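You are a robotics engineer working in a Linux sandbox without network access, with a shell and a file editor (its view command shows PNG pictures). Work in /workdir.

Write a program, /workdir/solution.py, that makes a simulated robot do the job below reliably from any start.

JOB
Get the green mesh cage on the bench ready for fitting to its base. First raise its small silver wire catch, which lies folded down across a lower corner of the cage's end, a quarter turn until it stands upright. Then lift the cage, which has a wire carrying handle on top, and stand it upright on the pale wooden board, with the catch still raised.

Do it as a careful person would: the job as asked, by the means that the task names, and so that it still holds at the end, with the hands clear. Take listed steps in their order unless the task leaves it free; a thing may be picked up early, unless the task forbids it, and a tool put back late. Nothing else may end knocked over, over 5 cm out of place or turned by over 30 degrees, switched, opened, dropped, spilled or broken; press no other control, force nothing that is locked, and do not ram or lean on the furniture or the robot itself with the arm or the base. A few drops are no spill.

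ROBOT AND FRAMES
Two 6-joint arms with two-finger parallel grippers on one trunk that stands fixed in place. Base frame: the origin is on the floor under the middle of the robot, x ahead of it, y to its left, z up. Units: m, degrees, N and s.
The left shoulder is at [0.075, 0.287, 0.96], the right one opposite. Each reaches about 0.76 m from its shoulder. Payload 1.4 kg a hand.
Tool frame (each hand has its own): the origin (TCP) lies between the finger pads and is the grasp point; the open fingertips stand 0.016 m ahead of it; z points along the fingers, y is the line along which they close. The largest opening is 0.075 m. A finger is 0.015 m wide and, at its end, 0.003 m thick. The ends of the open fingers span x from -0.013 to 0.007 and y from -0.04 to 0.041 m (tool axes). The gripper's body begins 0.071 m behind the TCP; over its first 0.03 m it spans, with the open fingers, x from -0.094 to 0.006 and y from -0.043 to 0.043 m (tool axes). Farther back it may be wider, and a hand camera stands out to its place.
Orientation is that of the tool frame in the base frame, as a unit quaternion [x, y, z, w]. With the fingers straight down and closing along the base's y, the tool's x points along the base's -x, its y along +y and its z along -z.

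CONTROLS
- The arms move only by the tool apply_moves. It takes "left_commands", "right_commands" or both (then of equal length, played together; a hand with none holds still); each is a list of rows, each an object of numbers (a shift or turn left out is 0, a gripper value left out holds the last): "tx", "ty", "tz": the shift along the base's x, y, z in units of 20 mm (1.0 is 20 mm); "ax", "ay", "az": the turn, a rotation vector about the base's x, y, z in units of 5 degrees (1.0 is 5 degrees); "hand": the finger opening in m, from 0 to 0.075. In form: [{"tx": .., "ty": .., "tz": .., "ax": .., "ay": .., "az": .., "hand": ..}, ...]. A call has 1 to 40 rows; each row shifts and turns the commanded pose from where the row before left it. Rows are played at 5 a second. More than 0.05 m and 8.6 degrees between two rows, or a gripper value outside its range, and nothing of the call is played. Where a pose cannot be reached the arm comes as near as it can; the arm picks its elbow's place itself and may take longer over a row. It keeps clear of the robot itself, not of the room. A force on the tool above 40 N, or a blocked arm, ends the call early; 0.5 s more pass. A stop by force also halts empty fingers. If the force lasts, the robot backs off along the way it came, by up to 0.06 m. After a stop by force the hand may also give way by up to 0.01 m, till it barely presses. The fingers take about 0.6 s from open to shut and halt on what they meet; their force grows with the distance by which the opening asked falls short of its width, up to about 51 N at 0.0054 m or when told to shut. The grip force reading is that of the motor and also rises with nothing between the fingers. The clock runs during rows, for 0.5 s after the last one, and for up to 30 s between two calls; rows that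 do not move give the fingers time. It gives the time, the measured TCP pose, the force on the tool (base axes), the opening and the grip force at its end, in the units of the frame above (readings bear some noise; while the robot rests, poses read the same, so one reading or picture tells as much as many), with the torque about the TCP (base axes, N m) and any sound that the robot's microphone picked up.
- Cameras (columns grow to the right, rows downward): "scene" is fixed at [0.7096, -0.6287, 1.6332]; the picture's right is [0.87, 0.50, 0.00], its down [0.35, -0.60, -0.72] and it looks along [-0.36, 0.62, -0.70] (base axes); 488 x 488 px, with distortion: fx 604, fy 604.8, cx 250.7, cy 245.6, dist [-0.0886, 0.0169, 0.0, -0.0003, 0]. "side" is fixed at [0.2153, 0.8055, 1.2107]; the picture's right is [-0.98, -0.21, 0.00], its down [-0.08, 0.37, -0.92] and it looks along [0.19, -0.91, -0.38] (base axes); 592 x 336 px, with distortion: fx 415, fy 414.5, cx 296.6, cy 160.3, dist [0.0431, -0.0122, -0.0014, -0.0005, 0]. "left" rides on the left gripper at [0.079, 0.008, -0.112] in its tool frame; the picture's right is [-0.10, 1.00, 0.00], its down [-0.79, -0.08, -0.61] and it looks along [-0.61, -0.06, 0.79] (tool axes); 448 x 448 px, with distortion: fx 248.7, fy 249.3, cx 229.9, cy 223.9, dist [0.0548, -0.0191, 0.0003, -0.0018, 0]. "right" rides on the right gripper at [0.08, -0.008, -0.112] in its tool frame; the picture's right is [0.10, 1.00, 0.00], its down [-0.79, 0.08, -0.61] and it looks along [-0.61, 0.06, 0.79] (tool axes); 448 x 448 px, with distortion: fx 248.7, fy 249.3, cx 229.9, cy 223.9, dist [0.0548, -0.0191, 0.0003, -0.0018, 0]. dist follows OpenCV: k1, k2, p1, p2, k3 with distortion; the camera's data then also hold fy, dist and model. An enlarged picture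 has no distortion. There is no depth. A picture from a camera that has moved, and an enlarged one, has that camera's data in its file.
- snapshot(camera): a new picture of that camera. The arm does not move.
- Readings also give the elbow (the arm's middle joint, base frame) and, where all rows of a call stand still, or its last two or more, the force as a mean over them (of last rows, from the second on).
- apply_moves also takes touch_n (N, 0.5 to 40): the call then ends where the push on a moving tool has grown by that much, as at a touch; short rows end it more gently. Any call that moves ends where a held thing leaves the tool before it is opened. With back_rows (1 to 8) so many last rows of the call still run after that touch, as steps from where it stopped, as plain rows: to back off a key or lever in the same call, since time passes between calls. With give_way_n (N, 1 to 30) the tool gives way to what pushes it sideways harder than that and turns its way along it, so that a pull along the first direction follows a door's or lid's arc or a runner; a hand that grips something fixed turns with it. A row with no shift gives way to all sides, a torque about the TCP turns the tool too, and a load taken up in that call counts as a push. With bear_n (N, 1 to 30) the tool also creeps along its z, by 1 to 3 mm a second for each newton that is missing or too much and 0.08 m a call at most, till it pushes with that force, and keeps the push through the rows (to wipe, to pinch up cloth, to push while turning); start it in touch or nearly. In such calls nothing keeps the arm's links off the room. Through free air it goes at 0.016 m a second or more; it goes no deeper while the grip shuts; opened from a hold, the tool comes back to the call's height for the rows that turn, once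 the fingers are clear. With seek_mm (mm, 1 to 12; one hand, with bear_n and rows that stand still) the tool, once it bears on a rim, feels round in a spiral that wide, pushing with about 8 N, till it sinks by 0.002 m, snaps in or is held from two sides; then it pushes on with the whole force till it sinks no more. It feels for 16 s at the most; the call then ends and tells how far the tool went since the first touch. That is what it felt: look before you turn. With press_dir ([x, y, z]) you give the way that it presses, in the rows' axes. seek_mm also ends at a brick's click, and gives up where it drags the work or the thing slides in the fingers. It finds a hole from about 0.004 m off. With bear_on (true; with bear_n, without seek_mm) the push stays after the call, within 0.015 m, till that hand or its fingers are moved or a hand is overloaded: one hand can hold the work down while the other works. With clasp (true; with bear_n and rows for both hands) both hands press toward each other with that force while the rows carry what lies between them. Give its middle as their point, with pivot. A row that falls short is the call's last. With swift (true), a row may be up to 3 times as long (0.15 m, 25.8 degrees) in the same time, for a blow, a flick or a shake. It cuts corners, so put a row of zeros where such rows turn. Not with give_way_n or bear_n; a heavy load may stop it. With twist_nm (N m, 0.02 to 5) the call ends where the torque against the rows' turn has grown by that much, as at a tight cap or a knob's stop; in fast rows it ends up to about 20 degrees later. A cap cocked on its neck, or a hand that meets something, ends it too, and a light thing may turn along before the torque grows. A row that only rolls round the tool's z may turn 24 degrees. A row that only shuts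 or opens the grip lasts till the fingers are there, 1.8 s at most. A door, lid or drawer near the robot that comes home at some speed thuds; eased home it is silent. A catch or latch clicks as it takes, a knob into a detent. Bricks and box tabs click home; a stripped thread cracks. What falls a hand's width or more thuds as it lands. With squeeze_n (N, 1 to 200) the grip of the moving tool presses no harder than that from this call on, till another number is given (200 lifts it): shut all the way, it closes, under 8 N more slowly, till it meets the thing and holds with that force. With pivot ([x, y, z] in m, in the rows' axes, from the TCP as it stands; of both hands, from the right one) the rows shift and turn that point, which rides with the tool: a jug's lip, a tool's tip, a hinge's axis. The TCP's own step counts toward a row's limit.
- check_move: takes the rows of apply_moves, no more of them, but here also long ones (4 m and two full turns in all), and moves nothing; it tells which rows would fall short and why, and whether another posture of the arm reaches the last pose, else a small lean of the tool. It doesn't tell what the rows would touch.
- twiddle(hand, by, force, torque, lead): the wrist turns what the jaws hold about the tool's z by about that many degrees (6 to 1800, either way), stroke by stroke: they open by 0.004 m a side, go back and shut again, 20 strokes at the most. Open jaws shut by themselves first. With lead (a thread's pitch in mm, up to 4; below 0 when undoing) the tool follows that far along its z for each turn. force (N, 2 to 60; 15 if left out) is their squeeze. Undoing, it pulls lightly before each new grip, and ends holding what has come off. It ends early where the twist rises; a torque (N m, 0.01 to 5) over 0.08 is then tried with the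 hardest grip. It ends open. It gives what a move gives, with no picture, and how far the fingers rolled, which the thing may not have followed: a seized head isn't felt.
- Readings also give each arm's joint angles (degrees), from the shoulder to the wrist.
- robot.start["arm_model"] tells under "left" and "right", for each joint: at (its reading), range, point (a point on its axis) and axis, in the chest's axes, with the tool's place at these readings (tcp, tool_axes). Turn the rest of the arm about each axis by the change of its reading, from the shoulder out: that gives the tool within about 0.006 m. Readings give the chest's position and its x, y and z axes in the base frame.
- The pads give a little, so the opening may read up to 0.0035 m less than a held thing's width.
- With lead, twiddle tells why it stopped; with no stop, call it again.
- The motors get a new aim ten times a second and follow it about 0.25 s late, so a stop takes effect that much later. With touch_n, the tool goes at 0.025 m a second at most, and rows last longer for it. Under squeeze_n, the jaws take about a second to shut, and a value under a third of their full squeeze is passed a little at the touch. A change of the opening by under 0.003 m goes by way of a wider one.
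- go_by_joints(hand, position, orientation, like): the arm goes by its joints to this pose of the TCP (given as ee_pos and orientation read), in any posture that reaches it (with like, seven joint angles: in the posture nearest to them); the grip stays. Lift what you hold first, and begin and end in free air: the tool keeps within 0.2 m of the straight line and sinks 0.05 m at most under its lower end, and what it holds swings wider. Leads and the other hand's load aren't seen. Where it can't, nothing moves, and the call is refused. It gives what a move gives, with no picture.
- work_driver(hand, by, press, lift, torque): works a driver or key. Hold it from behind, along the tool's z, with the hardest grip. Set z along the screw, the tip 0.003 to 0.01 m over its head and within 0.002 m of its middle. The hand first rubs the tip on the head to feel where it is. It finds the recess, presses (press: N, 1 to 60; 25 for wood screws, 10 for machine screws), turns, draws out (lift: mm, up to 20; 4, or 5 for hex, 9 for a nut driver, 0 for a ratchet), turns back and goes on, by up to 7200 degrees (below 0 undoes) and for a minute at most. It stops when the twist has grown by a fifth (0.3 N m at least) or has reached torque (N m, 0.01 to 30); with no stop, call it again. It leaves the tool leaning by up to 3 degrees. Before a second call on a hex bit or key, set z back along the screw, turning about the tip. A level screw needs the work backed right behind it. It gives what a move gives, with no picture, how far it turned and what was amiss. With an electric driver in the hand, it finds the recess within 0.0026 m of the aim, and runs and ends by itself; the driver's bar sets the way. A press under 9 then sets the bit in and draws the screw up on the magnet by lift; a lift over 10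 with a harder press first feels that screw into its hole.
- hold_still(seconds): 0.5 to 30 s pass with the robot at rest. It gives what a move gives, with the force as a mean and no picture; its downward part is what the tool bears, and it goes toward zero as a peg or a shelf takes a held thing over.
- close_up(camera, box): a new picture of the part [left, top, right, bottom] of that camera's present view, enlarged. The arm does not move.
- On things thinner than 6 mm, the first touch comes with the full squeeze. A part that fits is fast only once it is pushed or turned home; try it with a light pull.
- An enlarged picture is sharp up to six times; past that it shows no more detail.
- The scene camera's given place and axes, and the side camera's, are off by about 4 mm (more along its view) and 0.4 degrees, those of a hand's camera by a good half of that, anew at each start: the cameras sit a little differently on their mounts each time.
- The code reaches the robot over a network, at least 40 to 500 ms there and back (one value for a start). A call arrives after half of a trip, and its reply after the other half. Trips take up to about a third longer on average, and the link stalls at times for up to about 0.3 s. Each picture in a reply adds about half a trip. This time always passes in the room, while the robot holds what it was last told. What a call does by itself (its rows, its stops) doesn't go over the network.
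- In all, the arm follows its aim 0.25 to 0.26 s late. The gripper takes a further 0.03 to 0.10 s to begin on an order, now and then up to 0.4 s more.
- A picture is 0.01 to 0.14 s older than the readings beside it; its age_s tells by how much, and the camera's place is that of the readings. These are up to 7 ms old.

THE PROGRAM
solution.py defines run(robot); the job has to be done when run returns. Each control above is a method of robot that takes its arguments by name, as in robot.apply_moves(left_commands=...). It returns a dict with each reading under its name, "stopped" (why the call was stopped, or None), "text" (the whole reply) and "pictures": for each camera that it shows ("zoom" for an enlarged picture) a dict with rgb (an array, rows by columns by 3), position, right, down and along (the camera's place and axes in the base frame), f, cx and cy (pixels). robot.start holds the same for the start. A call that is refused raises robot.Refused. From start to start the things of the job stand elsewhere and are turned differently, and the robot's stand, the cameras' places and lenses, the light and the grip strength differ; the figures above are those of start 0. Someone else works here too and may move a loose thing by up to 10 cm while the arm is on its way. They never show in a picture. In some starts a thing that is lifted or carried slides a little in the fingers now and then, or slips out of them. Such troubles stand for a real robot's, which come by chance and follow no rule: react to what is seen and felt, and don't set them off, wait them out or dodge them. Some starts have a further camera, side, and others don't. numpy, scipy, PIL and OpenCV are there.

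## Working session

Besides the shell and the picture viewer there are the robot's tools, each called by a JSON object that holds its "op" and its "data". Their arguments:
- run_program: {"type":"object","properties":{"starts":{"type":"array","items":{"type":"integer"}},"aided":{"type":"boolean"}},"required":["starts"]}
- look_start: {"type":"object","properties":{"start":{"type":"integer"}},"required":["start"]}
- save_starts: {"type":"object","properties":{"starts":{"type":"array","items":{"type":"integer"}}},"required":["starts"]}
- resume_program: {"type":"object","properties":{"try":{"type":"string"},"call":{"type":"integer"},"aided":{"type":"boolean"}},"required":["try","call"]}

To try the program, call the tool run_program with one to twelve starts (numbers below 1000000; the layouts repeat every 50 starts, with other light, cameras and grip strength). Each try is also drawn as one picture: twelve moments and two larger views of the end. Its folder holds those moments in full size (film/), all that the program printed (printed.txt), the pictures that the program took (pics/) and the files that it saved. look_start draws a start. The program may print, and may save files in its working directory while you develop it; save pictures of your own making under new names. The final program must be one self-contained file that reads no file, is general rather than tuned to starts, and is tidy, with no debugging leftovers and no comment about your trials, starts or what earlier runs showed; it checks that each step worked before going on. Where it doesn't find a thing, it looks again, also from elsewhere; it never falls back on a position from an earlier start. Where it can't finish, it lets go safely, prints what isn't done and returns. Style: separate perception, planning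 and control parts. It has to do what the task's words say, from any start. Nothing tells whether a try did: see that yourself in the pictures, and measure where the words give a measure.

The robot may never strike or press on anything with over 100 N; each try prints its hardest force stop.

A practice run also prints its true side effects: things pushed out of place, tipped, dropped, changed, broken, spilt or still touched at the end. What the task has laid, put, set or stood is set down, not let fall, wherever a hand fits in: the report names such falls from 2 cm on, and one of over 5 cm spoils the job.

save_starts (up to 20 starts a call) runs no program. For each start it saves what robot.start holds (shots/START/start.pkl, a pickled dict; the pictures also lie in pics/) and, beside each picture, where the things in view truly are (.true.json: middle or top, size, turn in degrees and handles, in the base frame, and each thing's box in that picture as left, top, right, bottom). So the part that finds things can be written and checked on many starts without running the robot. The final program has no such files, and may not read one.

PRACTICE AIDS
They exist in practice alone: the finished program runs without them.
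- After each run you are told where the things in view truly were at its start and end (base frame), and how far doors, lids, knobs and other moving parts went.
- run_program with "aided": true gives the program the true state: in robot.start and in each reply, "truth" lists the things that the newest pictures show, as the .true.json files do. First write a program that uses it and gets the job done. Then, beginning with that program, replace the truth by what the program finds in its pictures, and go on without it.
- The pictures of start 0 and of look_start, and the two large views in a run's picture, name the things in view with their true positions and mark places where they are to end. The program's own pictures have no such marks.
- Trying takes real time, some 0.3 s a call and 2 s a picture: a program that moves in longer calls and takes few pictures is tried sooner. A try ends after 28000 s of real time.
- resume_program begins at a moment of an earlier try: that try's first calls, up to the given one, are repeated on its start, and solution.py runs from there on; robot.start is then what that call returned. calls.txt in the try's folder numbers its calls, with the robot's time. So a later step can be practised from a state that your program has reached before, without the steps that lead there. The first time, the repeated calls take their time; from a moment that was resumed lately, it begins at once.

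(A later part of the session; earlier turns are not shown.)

View /tmp/s38_hand.png

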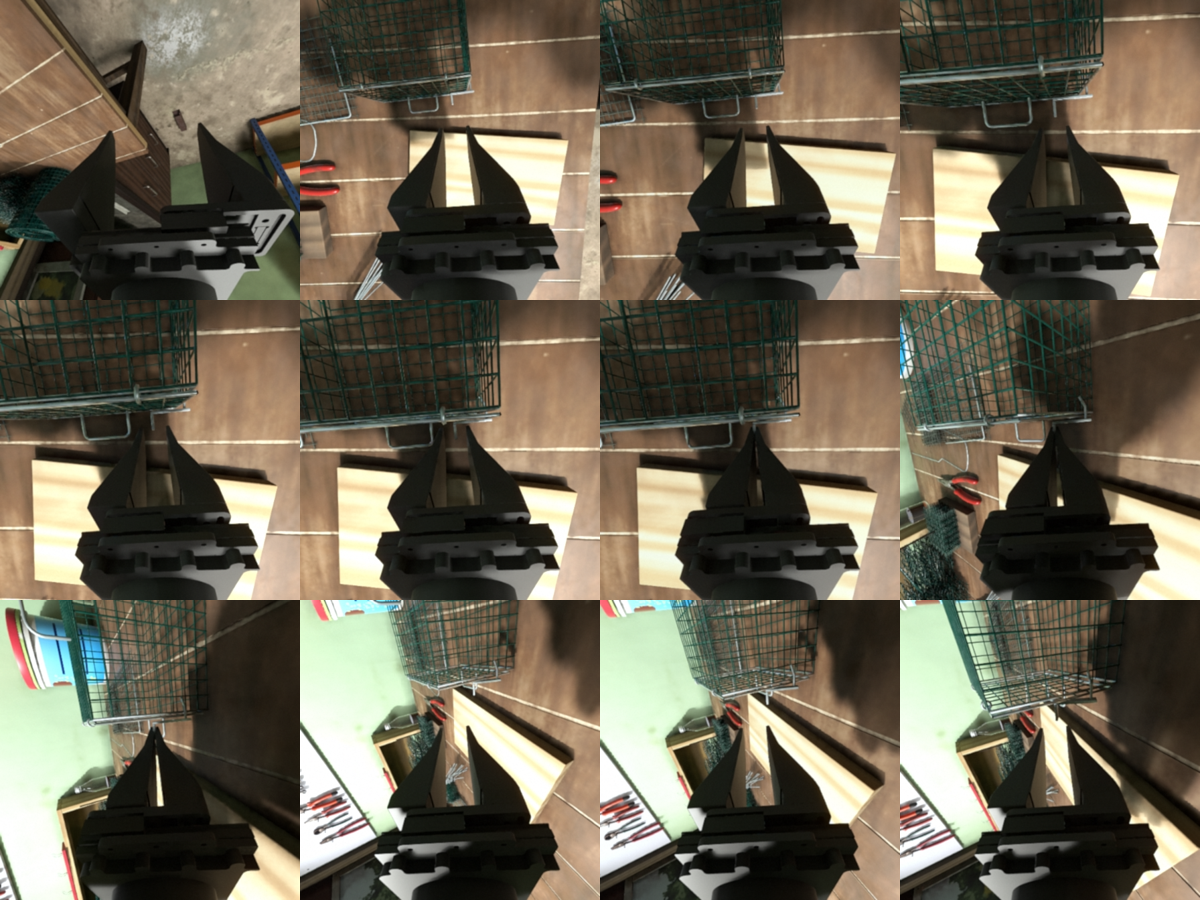

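{"op": "run_program", "data": {"starts": [44,45,46,47,48,49], "aided": false}}

```text
start 44: the program ran to its end; ended at 224 s after 129 calls; force stops 0; side effects: none; picture: runs/023_start44/film.png
truly, at the start (base frame, m): green cage catch middle [0.435, -0.295, 0.83], turned to -0.0 degrees (shut 0.0, open 90.0); mesh cage middle [0.481, -0.173, 0.869], turned -42.0 degrees; cage base board middle [0.501, 0.152, 0.807], turned 94.0 degrees; green cage flap middle [0.4, -0.256, 0.852], turned to -0.0 degrees (shut 0.0, open 230.0)
truly, at the end (base frame, m): green cage catch middle [0.58, 0.035, 0.861], turned to 90.0 degrees (shut 0.0, open 90.0); mesh cage middle [0.507, 0.151, 0.884], turned 4.0 degrees; cage base board middle [0.501, 0.152, 0.807], turned 94.0 degrees
truly, parts that move: green cage catch turns from 0 (shut) to 90 (open) degrees: -0 at the start, -0 to 90 on the way, 90 at the end; green cage flap turns from 0 (shut) to 230 (open) degrees: -0 at the start, -0 to 0.4 on the way, -0 at the end; long-nose pliers handle turns from 0 (shut) to 30 (open) degrees: 0 at the start, 0 to 0 on the way, 0 at the end; row of wire tips turns from 0 (shut) to 120 (open) degrees: -0 at the start, -0 to -0 on the way, -0 at the end; row of wire tips turns from 0 (shut) to 120 (open) degrees: -0 at the start, -0 to -0 on the way, -0 at the end; row of wire tips turns from 0 (shut) to 120 (open) degrees: -0 at the start, -0 to -0 on the way, -0 at the end; row of wire tips turns from 0 (shut) to 120 (open) degrees: -0 at the start, -0 to -0 on the way, -0 at the end
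Done: the catch is raised and the cage is on the board.

start 45: the program ran to its end; ended at 475 s after 267 calls; force stops 0; side effects: none; picture: runs/023_start45/film.png
truly, at the start (base frame, m): green cage catch middle [0.519, -0.331, 0.83], turned to -0.0 degrees (shut 0.0, open 90.0); mesh cage middle [0.468, -0.211, 0.869], turned 1.0 degrees; cage base board middle [0.45, 0.08, 0.807], turned -89.0 degrees; green cage flap middle [0.466, -0.327, 0.852], turned to -0.0 degrees (shut 0.0, open 230.0); bottle cap middle [0.689, -0.331, 0.995], turned -70.0 degrees
truly, at the end (base frame, m): green cage catch middle [0.38, 0.203, 0.861], turned to 88.9 degrees (shut 0.0, open 90.0); mesh cage middle [0.446, 0.083, 0.884], turned -179.0 degrees; cage base board middle [0.45, 0.08, 0.807], turned -89.0 degrees
truly, parts that move: green cage catch turns from 0 (shut) to 90 (open) degrees: -0 at the start, -0 to 88.9 on the way, 88.9 at the end; green cage flap turns from 0 (shut) to 230 (open) degrees: -0 at the start, -0 to 0.1 on the way, 0.1 at the end; long-nose pliers handle turns from 0 (shut) to 30 (open) degrees: 0 at the start, 0 to 0 on the way, 0 at the end
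The catch is out of reach where the cage stands; turning the cage to face an arm.
Setback: the cage is not where it was.
The catch is out of reach where the cage stands; turning the cage to face an arm.
Setback: the cage has slid in the fingers.
Setback: the cage has slid in the fingers.
Done: the catch is raised and the cage is on the board.

start 46: the program ran to its end; ended at 418 s after 236 calls; force stops 0; side effects: none; picture: runs/023_start46/film.png
truly, at the start (base frame, m): green cage catch middle [0.533, -0.274, 0.83], turned to -0.0 degrees (shut 0.0, open 90.0); mesh cage middle [0.426, -0.199, 0.869], turned 33.0 degrees; cage base board middle [0.421, 0.181, 0.807], turned -108.0 degrees; green cage flap middle [0.486, -0.298, 0.852], turned to -0.0 degrees (shut 0.0, open 230.0); bottle cap middle [0.689, -0.331, 0.995], turned -70.0 degrees; water bottle middle [0.689, -0.331, 0.899], turned -70.0 degrees; wire frame middle [0.713, -0.331, 0.808], turned -92.0 degrees; wire frame middle [0.717, -0.33, 0.812], turned -92.0 degrees; wire frame middle [0.713, -0.327, 0.801], turned -91.0 degrees; wire frame middle [0.721, -0.327, 0.81], turned -84.0 degrees; wire frame middle [0.723, -0.322, 0.814], turned -84.0 degrees; wire frame middle [0.718, -0.332, 0.805], turned -91.0 degrees
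truly, at the end (base frame, m): green cage catch middle [0.394, 0.319, 0.861], turned to 90.0 degrees (shut 0.0, open 90.0); mesh cage middle [0.42, 0.185, 0.884], turned 163.0 degrees; cage base board middle [0.421, 0.181, 0.807], turned -108.0 degrees
truly, parts that move: green cage catch turns from 0 (shut) to 90 (open) degrees: -0 at the start, -0 to 90 on the way, 90 at the end; green cage flap turns from 0 (shut) to 230 (open) degrees: -0 at the start, -0 to 0.8 on the way, -0 at the end; long-nose pliers handle turns from 0 (shut) to 30 (open) degrees: 0 at the start, 0 to 0 on the way, 0 at the end
The catch is out of reach where the cage stands; turning the cage to face an arm.
Setback: the cage has slid in the fingers.
The catch is out of reach where the cage stands; turning the cage to face an arm.
Done: the catch is raised and the cage is on the board.

start 47: the program ran to its end; ended at 330 s after 176 calls; force stops 0; side effects: none; picture: runs/023_start47/film.png
truly, at the start (base frame, m): green cage catch middle [0.474, -0.027, 0.83], turned to -0.0 degrees (shut 0.0, open 90.0); mesh cage middle [0.372, -0.109, 0.869], turned 107.0 degrees; cage base board middle [0.403, 0.142, 0.807], turned -170.0 degrees; green cage flap middle [0.484, -0.079, 0.852], turned to -0.0 degrees (shut 0.0, open 230.0)
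truly, at the end (base frame, m): green cage catch middle [0.297, 0.052, 0.861], turned to 90.0 degrees (shut 0.0, open 90.0); mesh cage middle [0.404, 0.138, 0.884], turned -79.0 degrees; cage base board middle [0.403, 0.142, 0.807], turned -170.0 degrees
truly, parts that move: green cage catch turns from 0 (shut) to 90 (open) degrees: -0 at the start, -0 to 90 on the way, 90 at the end; green cage flap turns from 0 (shut) to 230 (open) degrees: -0 at the start, -0 to 1.4 on the way, 0 at the end; long-nose pliers handle turns from 0 (shut) to 30 (open) degrees: 0 at the start, 0 to 0 on the way, 0 at the end; row of wire tips turns from 0 (shut) to 120 (open) degrees: -0 at the start, -0 to -0 on the way, -0 at the end; row of wire tips turns from 0 (shut) to 120 (open) degrees: -0 at the start, -0 to -0 on the way, -0 at the end; row of wire tips turns from 0 (shut) to 120 (open) degrees: -0 at the start, -0 to -0 on the way, -0 at the end; row of wire tips turns from 0 (shut) to 120 (open) degrees: -0 at the start, -0 to -0 on the way, -0 at the end; row of wire tips turns from 0 (shut) to 120 (open) degrees: -0 at the start, -0 to -0 on the way, -0 at the end
The catch is out of reach where the cage stands; turning the cage to face an arm.
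Done: the catch is raised and the cage is on the board.

start 48: the program ran to its end; ended at 235 s after 134 calls; force stops 0; side effects: none; picture: runs/023_start48/film.png
truly, at the start (base frame, m): green cage catch middle [0.452, -0.052, 0.83], turned to -0.0 degrees (shut 0.0, open 90.0); mesh cage middle [0.461, -0.182, 0.869], turned 162.0 degrees; cage base board middle [0.417, 0.138, 0.807], turned -76.0 degrees; green cage flap middle [0.5, -0.073, 0.852], turned to -0.0 degrees (shut 0.0, open 230.0); bottle cap middle [0.689, -0.331, 0.995], turned -70.0 degrees; water bottle middle [0.689, -0.331, 0.899], turned -70.0 degrees
truly, at the end (base frame, m): green cage catch middle [0.32, 0.242, 0.861], turned to 90.0 degrees (shut 0.0, open 90.0); mesh cage middle [0.412, 0.141, 0.884], turned -166.0 degrees; cage base board middle [0.417, 0.138, 0.807], turned -76.0 degrees; green cage flap middle [0.387, 0.254, 0.867], turned to 0.0 degrees (shut 0.0, open 230.0)
truly, parts that move: green cage catch turns from 0 (shut) to 90 (open) degrees: -0 at the start, -0 to 90 on the way, 90 at the end; green cage flap turns from 0 (shut) to 230 (open) degrees: -0 at the start, -0 to 0.5 on the way, 0 at the end; long-nose pliers handle turns from 0 (shut) to 30 (open) degrees: 0 at the start, 0 to 0 on the way, 0 at the end; row of wire tips turns from 0 (shut) to 120 (open) degrees: -0 at the start, -0 to -0 on the way, -0 at the end; row of wire tips turns from 0 (shut) to 120 (open) degrees: -0 at the start, -0 to -0 on the way, -0 at the end; row of wire tips turns from 0 (shut) to 120 (open) degrees: -0 at the start, -0 to -0 on the way, -0 at the end; row of wire tips turns from 0 (shut) to 120 (open) degrees: -0 at the start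, -0 to -0 on the way, -0 at the end; row of wire tips turns from 0 (shut) to 120 (open) degrees: -0 at the start, -0 to -0 on the way, -0 at the end
Done: the catch is raised and the cage is on the board.

start 49: the program ran to its end; ended at 368 s after 177 calls; force stops 0; side effects: none; picture: runs/023_start49/film.png
truly, at the start (base frame, m): green cage catch middle [0.255, -0.11, 0.83], turned to -0.0 degrees (shut 0.0, open 90.0); mesh cage middle [0.374, -0.057, 0.869], turned -88.0 degrees; cage base board middle [0.496, 0.112, 0.807], turned -180.0 degrees; green cage flap middle [0.258, -0.058, 0.852], turned to -0.0 degrees (shut 0.0, open 230.0); bottle cap middle [0.639, -0.331, 0.995], turned -70.0 degrees; water bottle middle [0.639, -0.331, 0.899], turned -70.0 degrees; wire frame middle [0.663, -0.331, 0.808], turned -92.0 degrees; wire frame middle [0.667, -0.33, 0.812], turned -92.0 degrees; wire frame middle [0.663, -0.327, 0.801], turned -91.0 degrees; wire frame middle [0.673, -0.322, 0.814], turned -84.0 degrees; wire frame middle [0.671, -0.327, 0.81], turned -84.0 degrees; wire frame middle [0.668, -0.332, 0.805], turned -91.0 degrees; wire frame middle [0.67, -0.32, 0.803], turned -84.0 degrees; wire frame middle [0.675, -0.328, 0.807], turned -84.0 degrees
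truly, at the end (base frame, m): green cage catch middle [0.375, 0.044, 0.861], turned to 90.0 degrees (shut 0.0, open 90.0); mesh cage middle [0.495, 0.11, 0.884], turned -89.0 degrees; cage base board middle [0.496, 0.112, 0.807], turned -180.0 degrees
truly, parts that move: green cage catch turns from 0 (shut) to 90 (open) degrees: -0 at the start, -0 to 90 on the way, 90 at the end; green cage flap turns from 0 (shut) to 230 (open) degrees: -0 at the start, -0 to 0.8 on the way, 0.4 at the end; long-nose pliers handle turns from 0 (shut) to 30 (open) degrees: 0 at the start, 0 to 0 on the way, 0 at the end; row of wire tips turns from 0 (shut) to 120 (open) degrees: -0 at the start, -0 to -0 on the way, -0 at the end; row of wire tips turns from 0 (shut) to 120 (open) degrees: -0 at the start, -0 to -0 on the way, -0 at the end; row of wire ends turns from 0 (shut) to 100 (open) degrees: -0 at the start, -0 to -0 on the way, -0 at the end; row of wire tips turns from 0 (shut) to 120 (open) degrees: -0 at the start, -0 to -0 on the way, -0 at the end; row of wire tips turns from 0 (shut) to 120 (open) degrees: -0 at the start, -0 to -0 on the way, -0 at the end
The catch is out of reach where the cage stands; turning the cage to face an arm.
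Done: the catch is raised and the cage is on the board.
```

View /workdir/runs/023_start45/film.png

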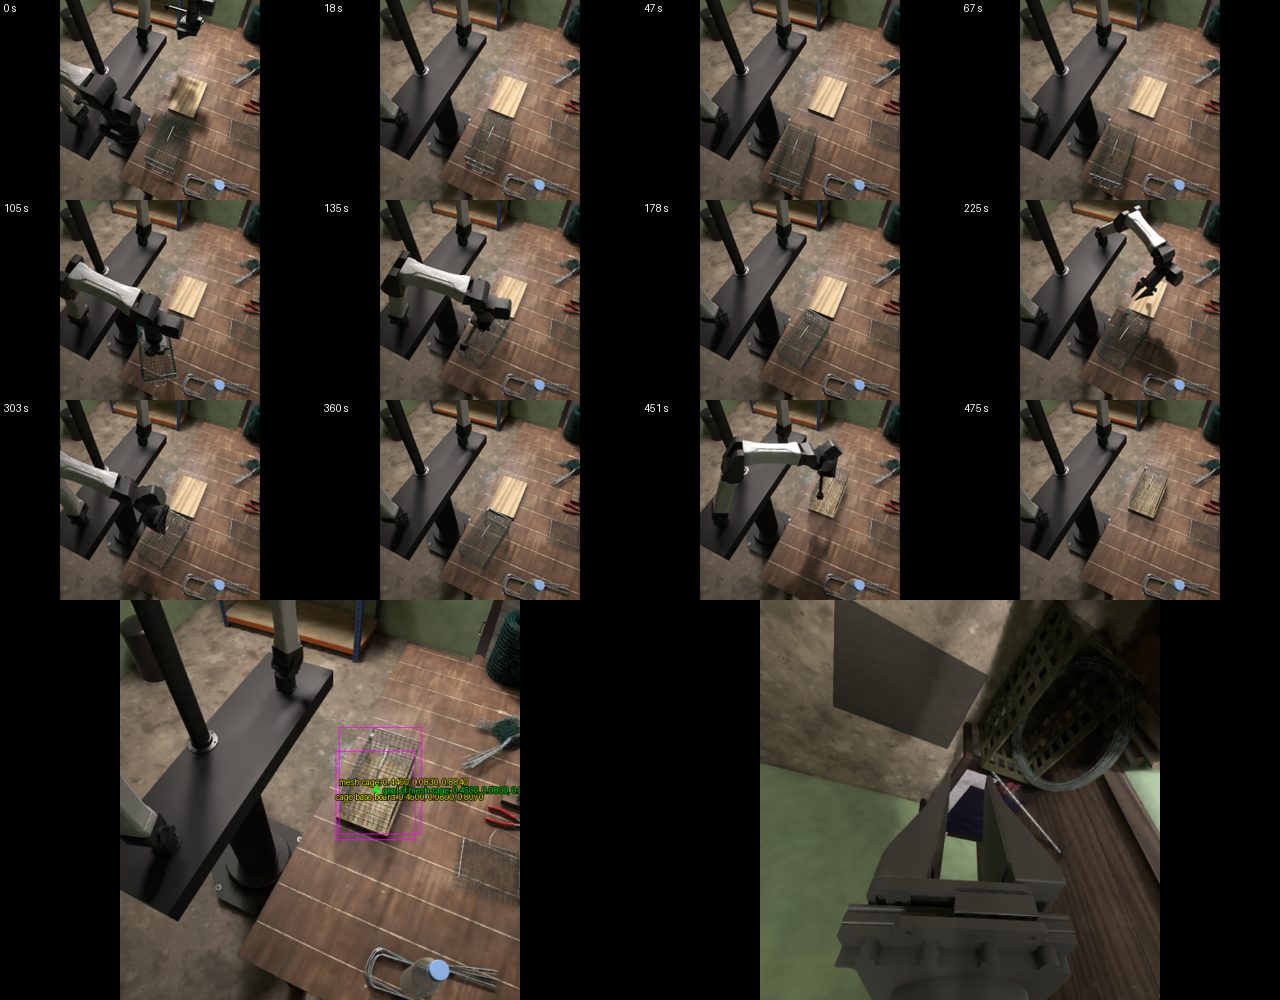

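```bash
cd /workdir && for d in runs/021_* runs/022_* runs/023_*; do cmp -s $d/solution.py solution.py || echo DIFF $d; done; cat runs/02[123]_*/printed.txt | sort | uniq -c; for k in "out of reach" "left the fingers" "slid in" "not where it was" "no free path" "^Done"; do echo "$k: $(grep -l "$k" runs/02[123]_*/printed.txt | sed 's/.*start//;s/\/.*//' | tr '\n' ' ') ($(grep -l "$k" runs/02[123]_*/printed.txt | wc -l))"; done; grep -n "open(\|truth\|pickle\|imwrite" solution.py; grep -n -i "CARRY\|LIFT" solution.py | head -20
```

```text
     30 Done: the catch is raised and the cage is on the board.
      4 Setback: the cage has left the fingers.
      9 Setback: the cage has slid in the fingers.
      6 Setback: the cage is not where it was.
      1 Setback: the left arm has no free path.
      1 Setback: the left arm stopped: stopped in row 8 (left hand): the held thing left the tool; the commanded pose is now the measured one.
      1 Setback: the left hand's camera does not see the cage where it should be.
      1 Setback: the right arm stopped: stopped in row 10 (right hand): the held thing left the tool; the commanded pose is now the measured one.
     28 The catch is out of reach where the cage stands; turning the cage to face an arm.
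out of reach: 20 21 22 24 25 27 31 32 33 34 37 39 40 41 42 43 45 46 47 49  (20)
left the fingers: 32 34 36 37  (4)
slid in: 21 26 28 34 36 45 46  (7)
not where it was: 25 27 32 37 41 45  (6)
no free path: 37  (1)
^Done: 20 21 22 23 24 25 26 27 28 29 30 31 32 33 34 35 36 37 38 39 40 41 42 43 44 45 46 47 48 49  (30)
1311:    def open(self, width):
1491:        arm.open(opening)
1523:        arm.open(opening)
178:    """The flap's frame, its pull and the carrying handle."""
1075:CARRY_HEIGHT = BENCH_Z + 0.031
1082:Carry = collections.namedtuple("Carry", "slack side hold goal")
1104:def carry_slack(model, holds, cage, goal):
1106:    lifted, above = at_height(cage, CARRY_HEIGHT), at_height(goal, CARRY_HEIGHT)
1107:    stations = np.array([cage, goal, lifted] + between(lifted, above, 0.06, 15))
1112:def plan_carry(models, cage, goals, failed=()):
1118:        slack = carry_slack(model, HOLDS, cage, goal)
1120:        for carry in failed:
1121:            merit -= (carry.side == side) * 2 * np.maximum(1 - np.linalg.norm(HOLDS - carry.hold, axis=(1, 2)), 0)
1122:        options.append((merit.max(), Carry(slack[merit.argmax()], side, HOLDS[merit.argmax()], goal)))
1181:    direct = plan_carry(models, cage, goals)
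1191:        first = plan_carry(models, cage, [places[index]])
1192:        second = plan_carry(models, places[index], goals)
1209:                cost += plan_carry(models, cage, [places[index]]).slack < GOOD_SLACK
1595:    # ---------------------------------------------------------------- carrying
1623:    def lift(self, arm):
1626:            if cage_corners(self.cage)[:, 2].min() > CARRY_HEIGHT - 0.009:
1628:            self.tote(arm, at_height(self.cage, CARRY_HEIGHT + LOAD_SAG), 0.008)
1633:            for station in between(at_height(self.cage, CARRY_HEIGHT), at_height(goal, CARRY_HEIGHT), 0.1, 30):
```

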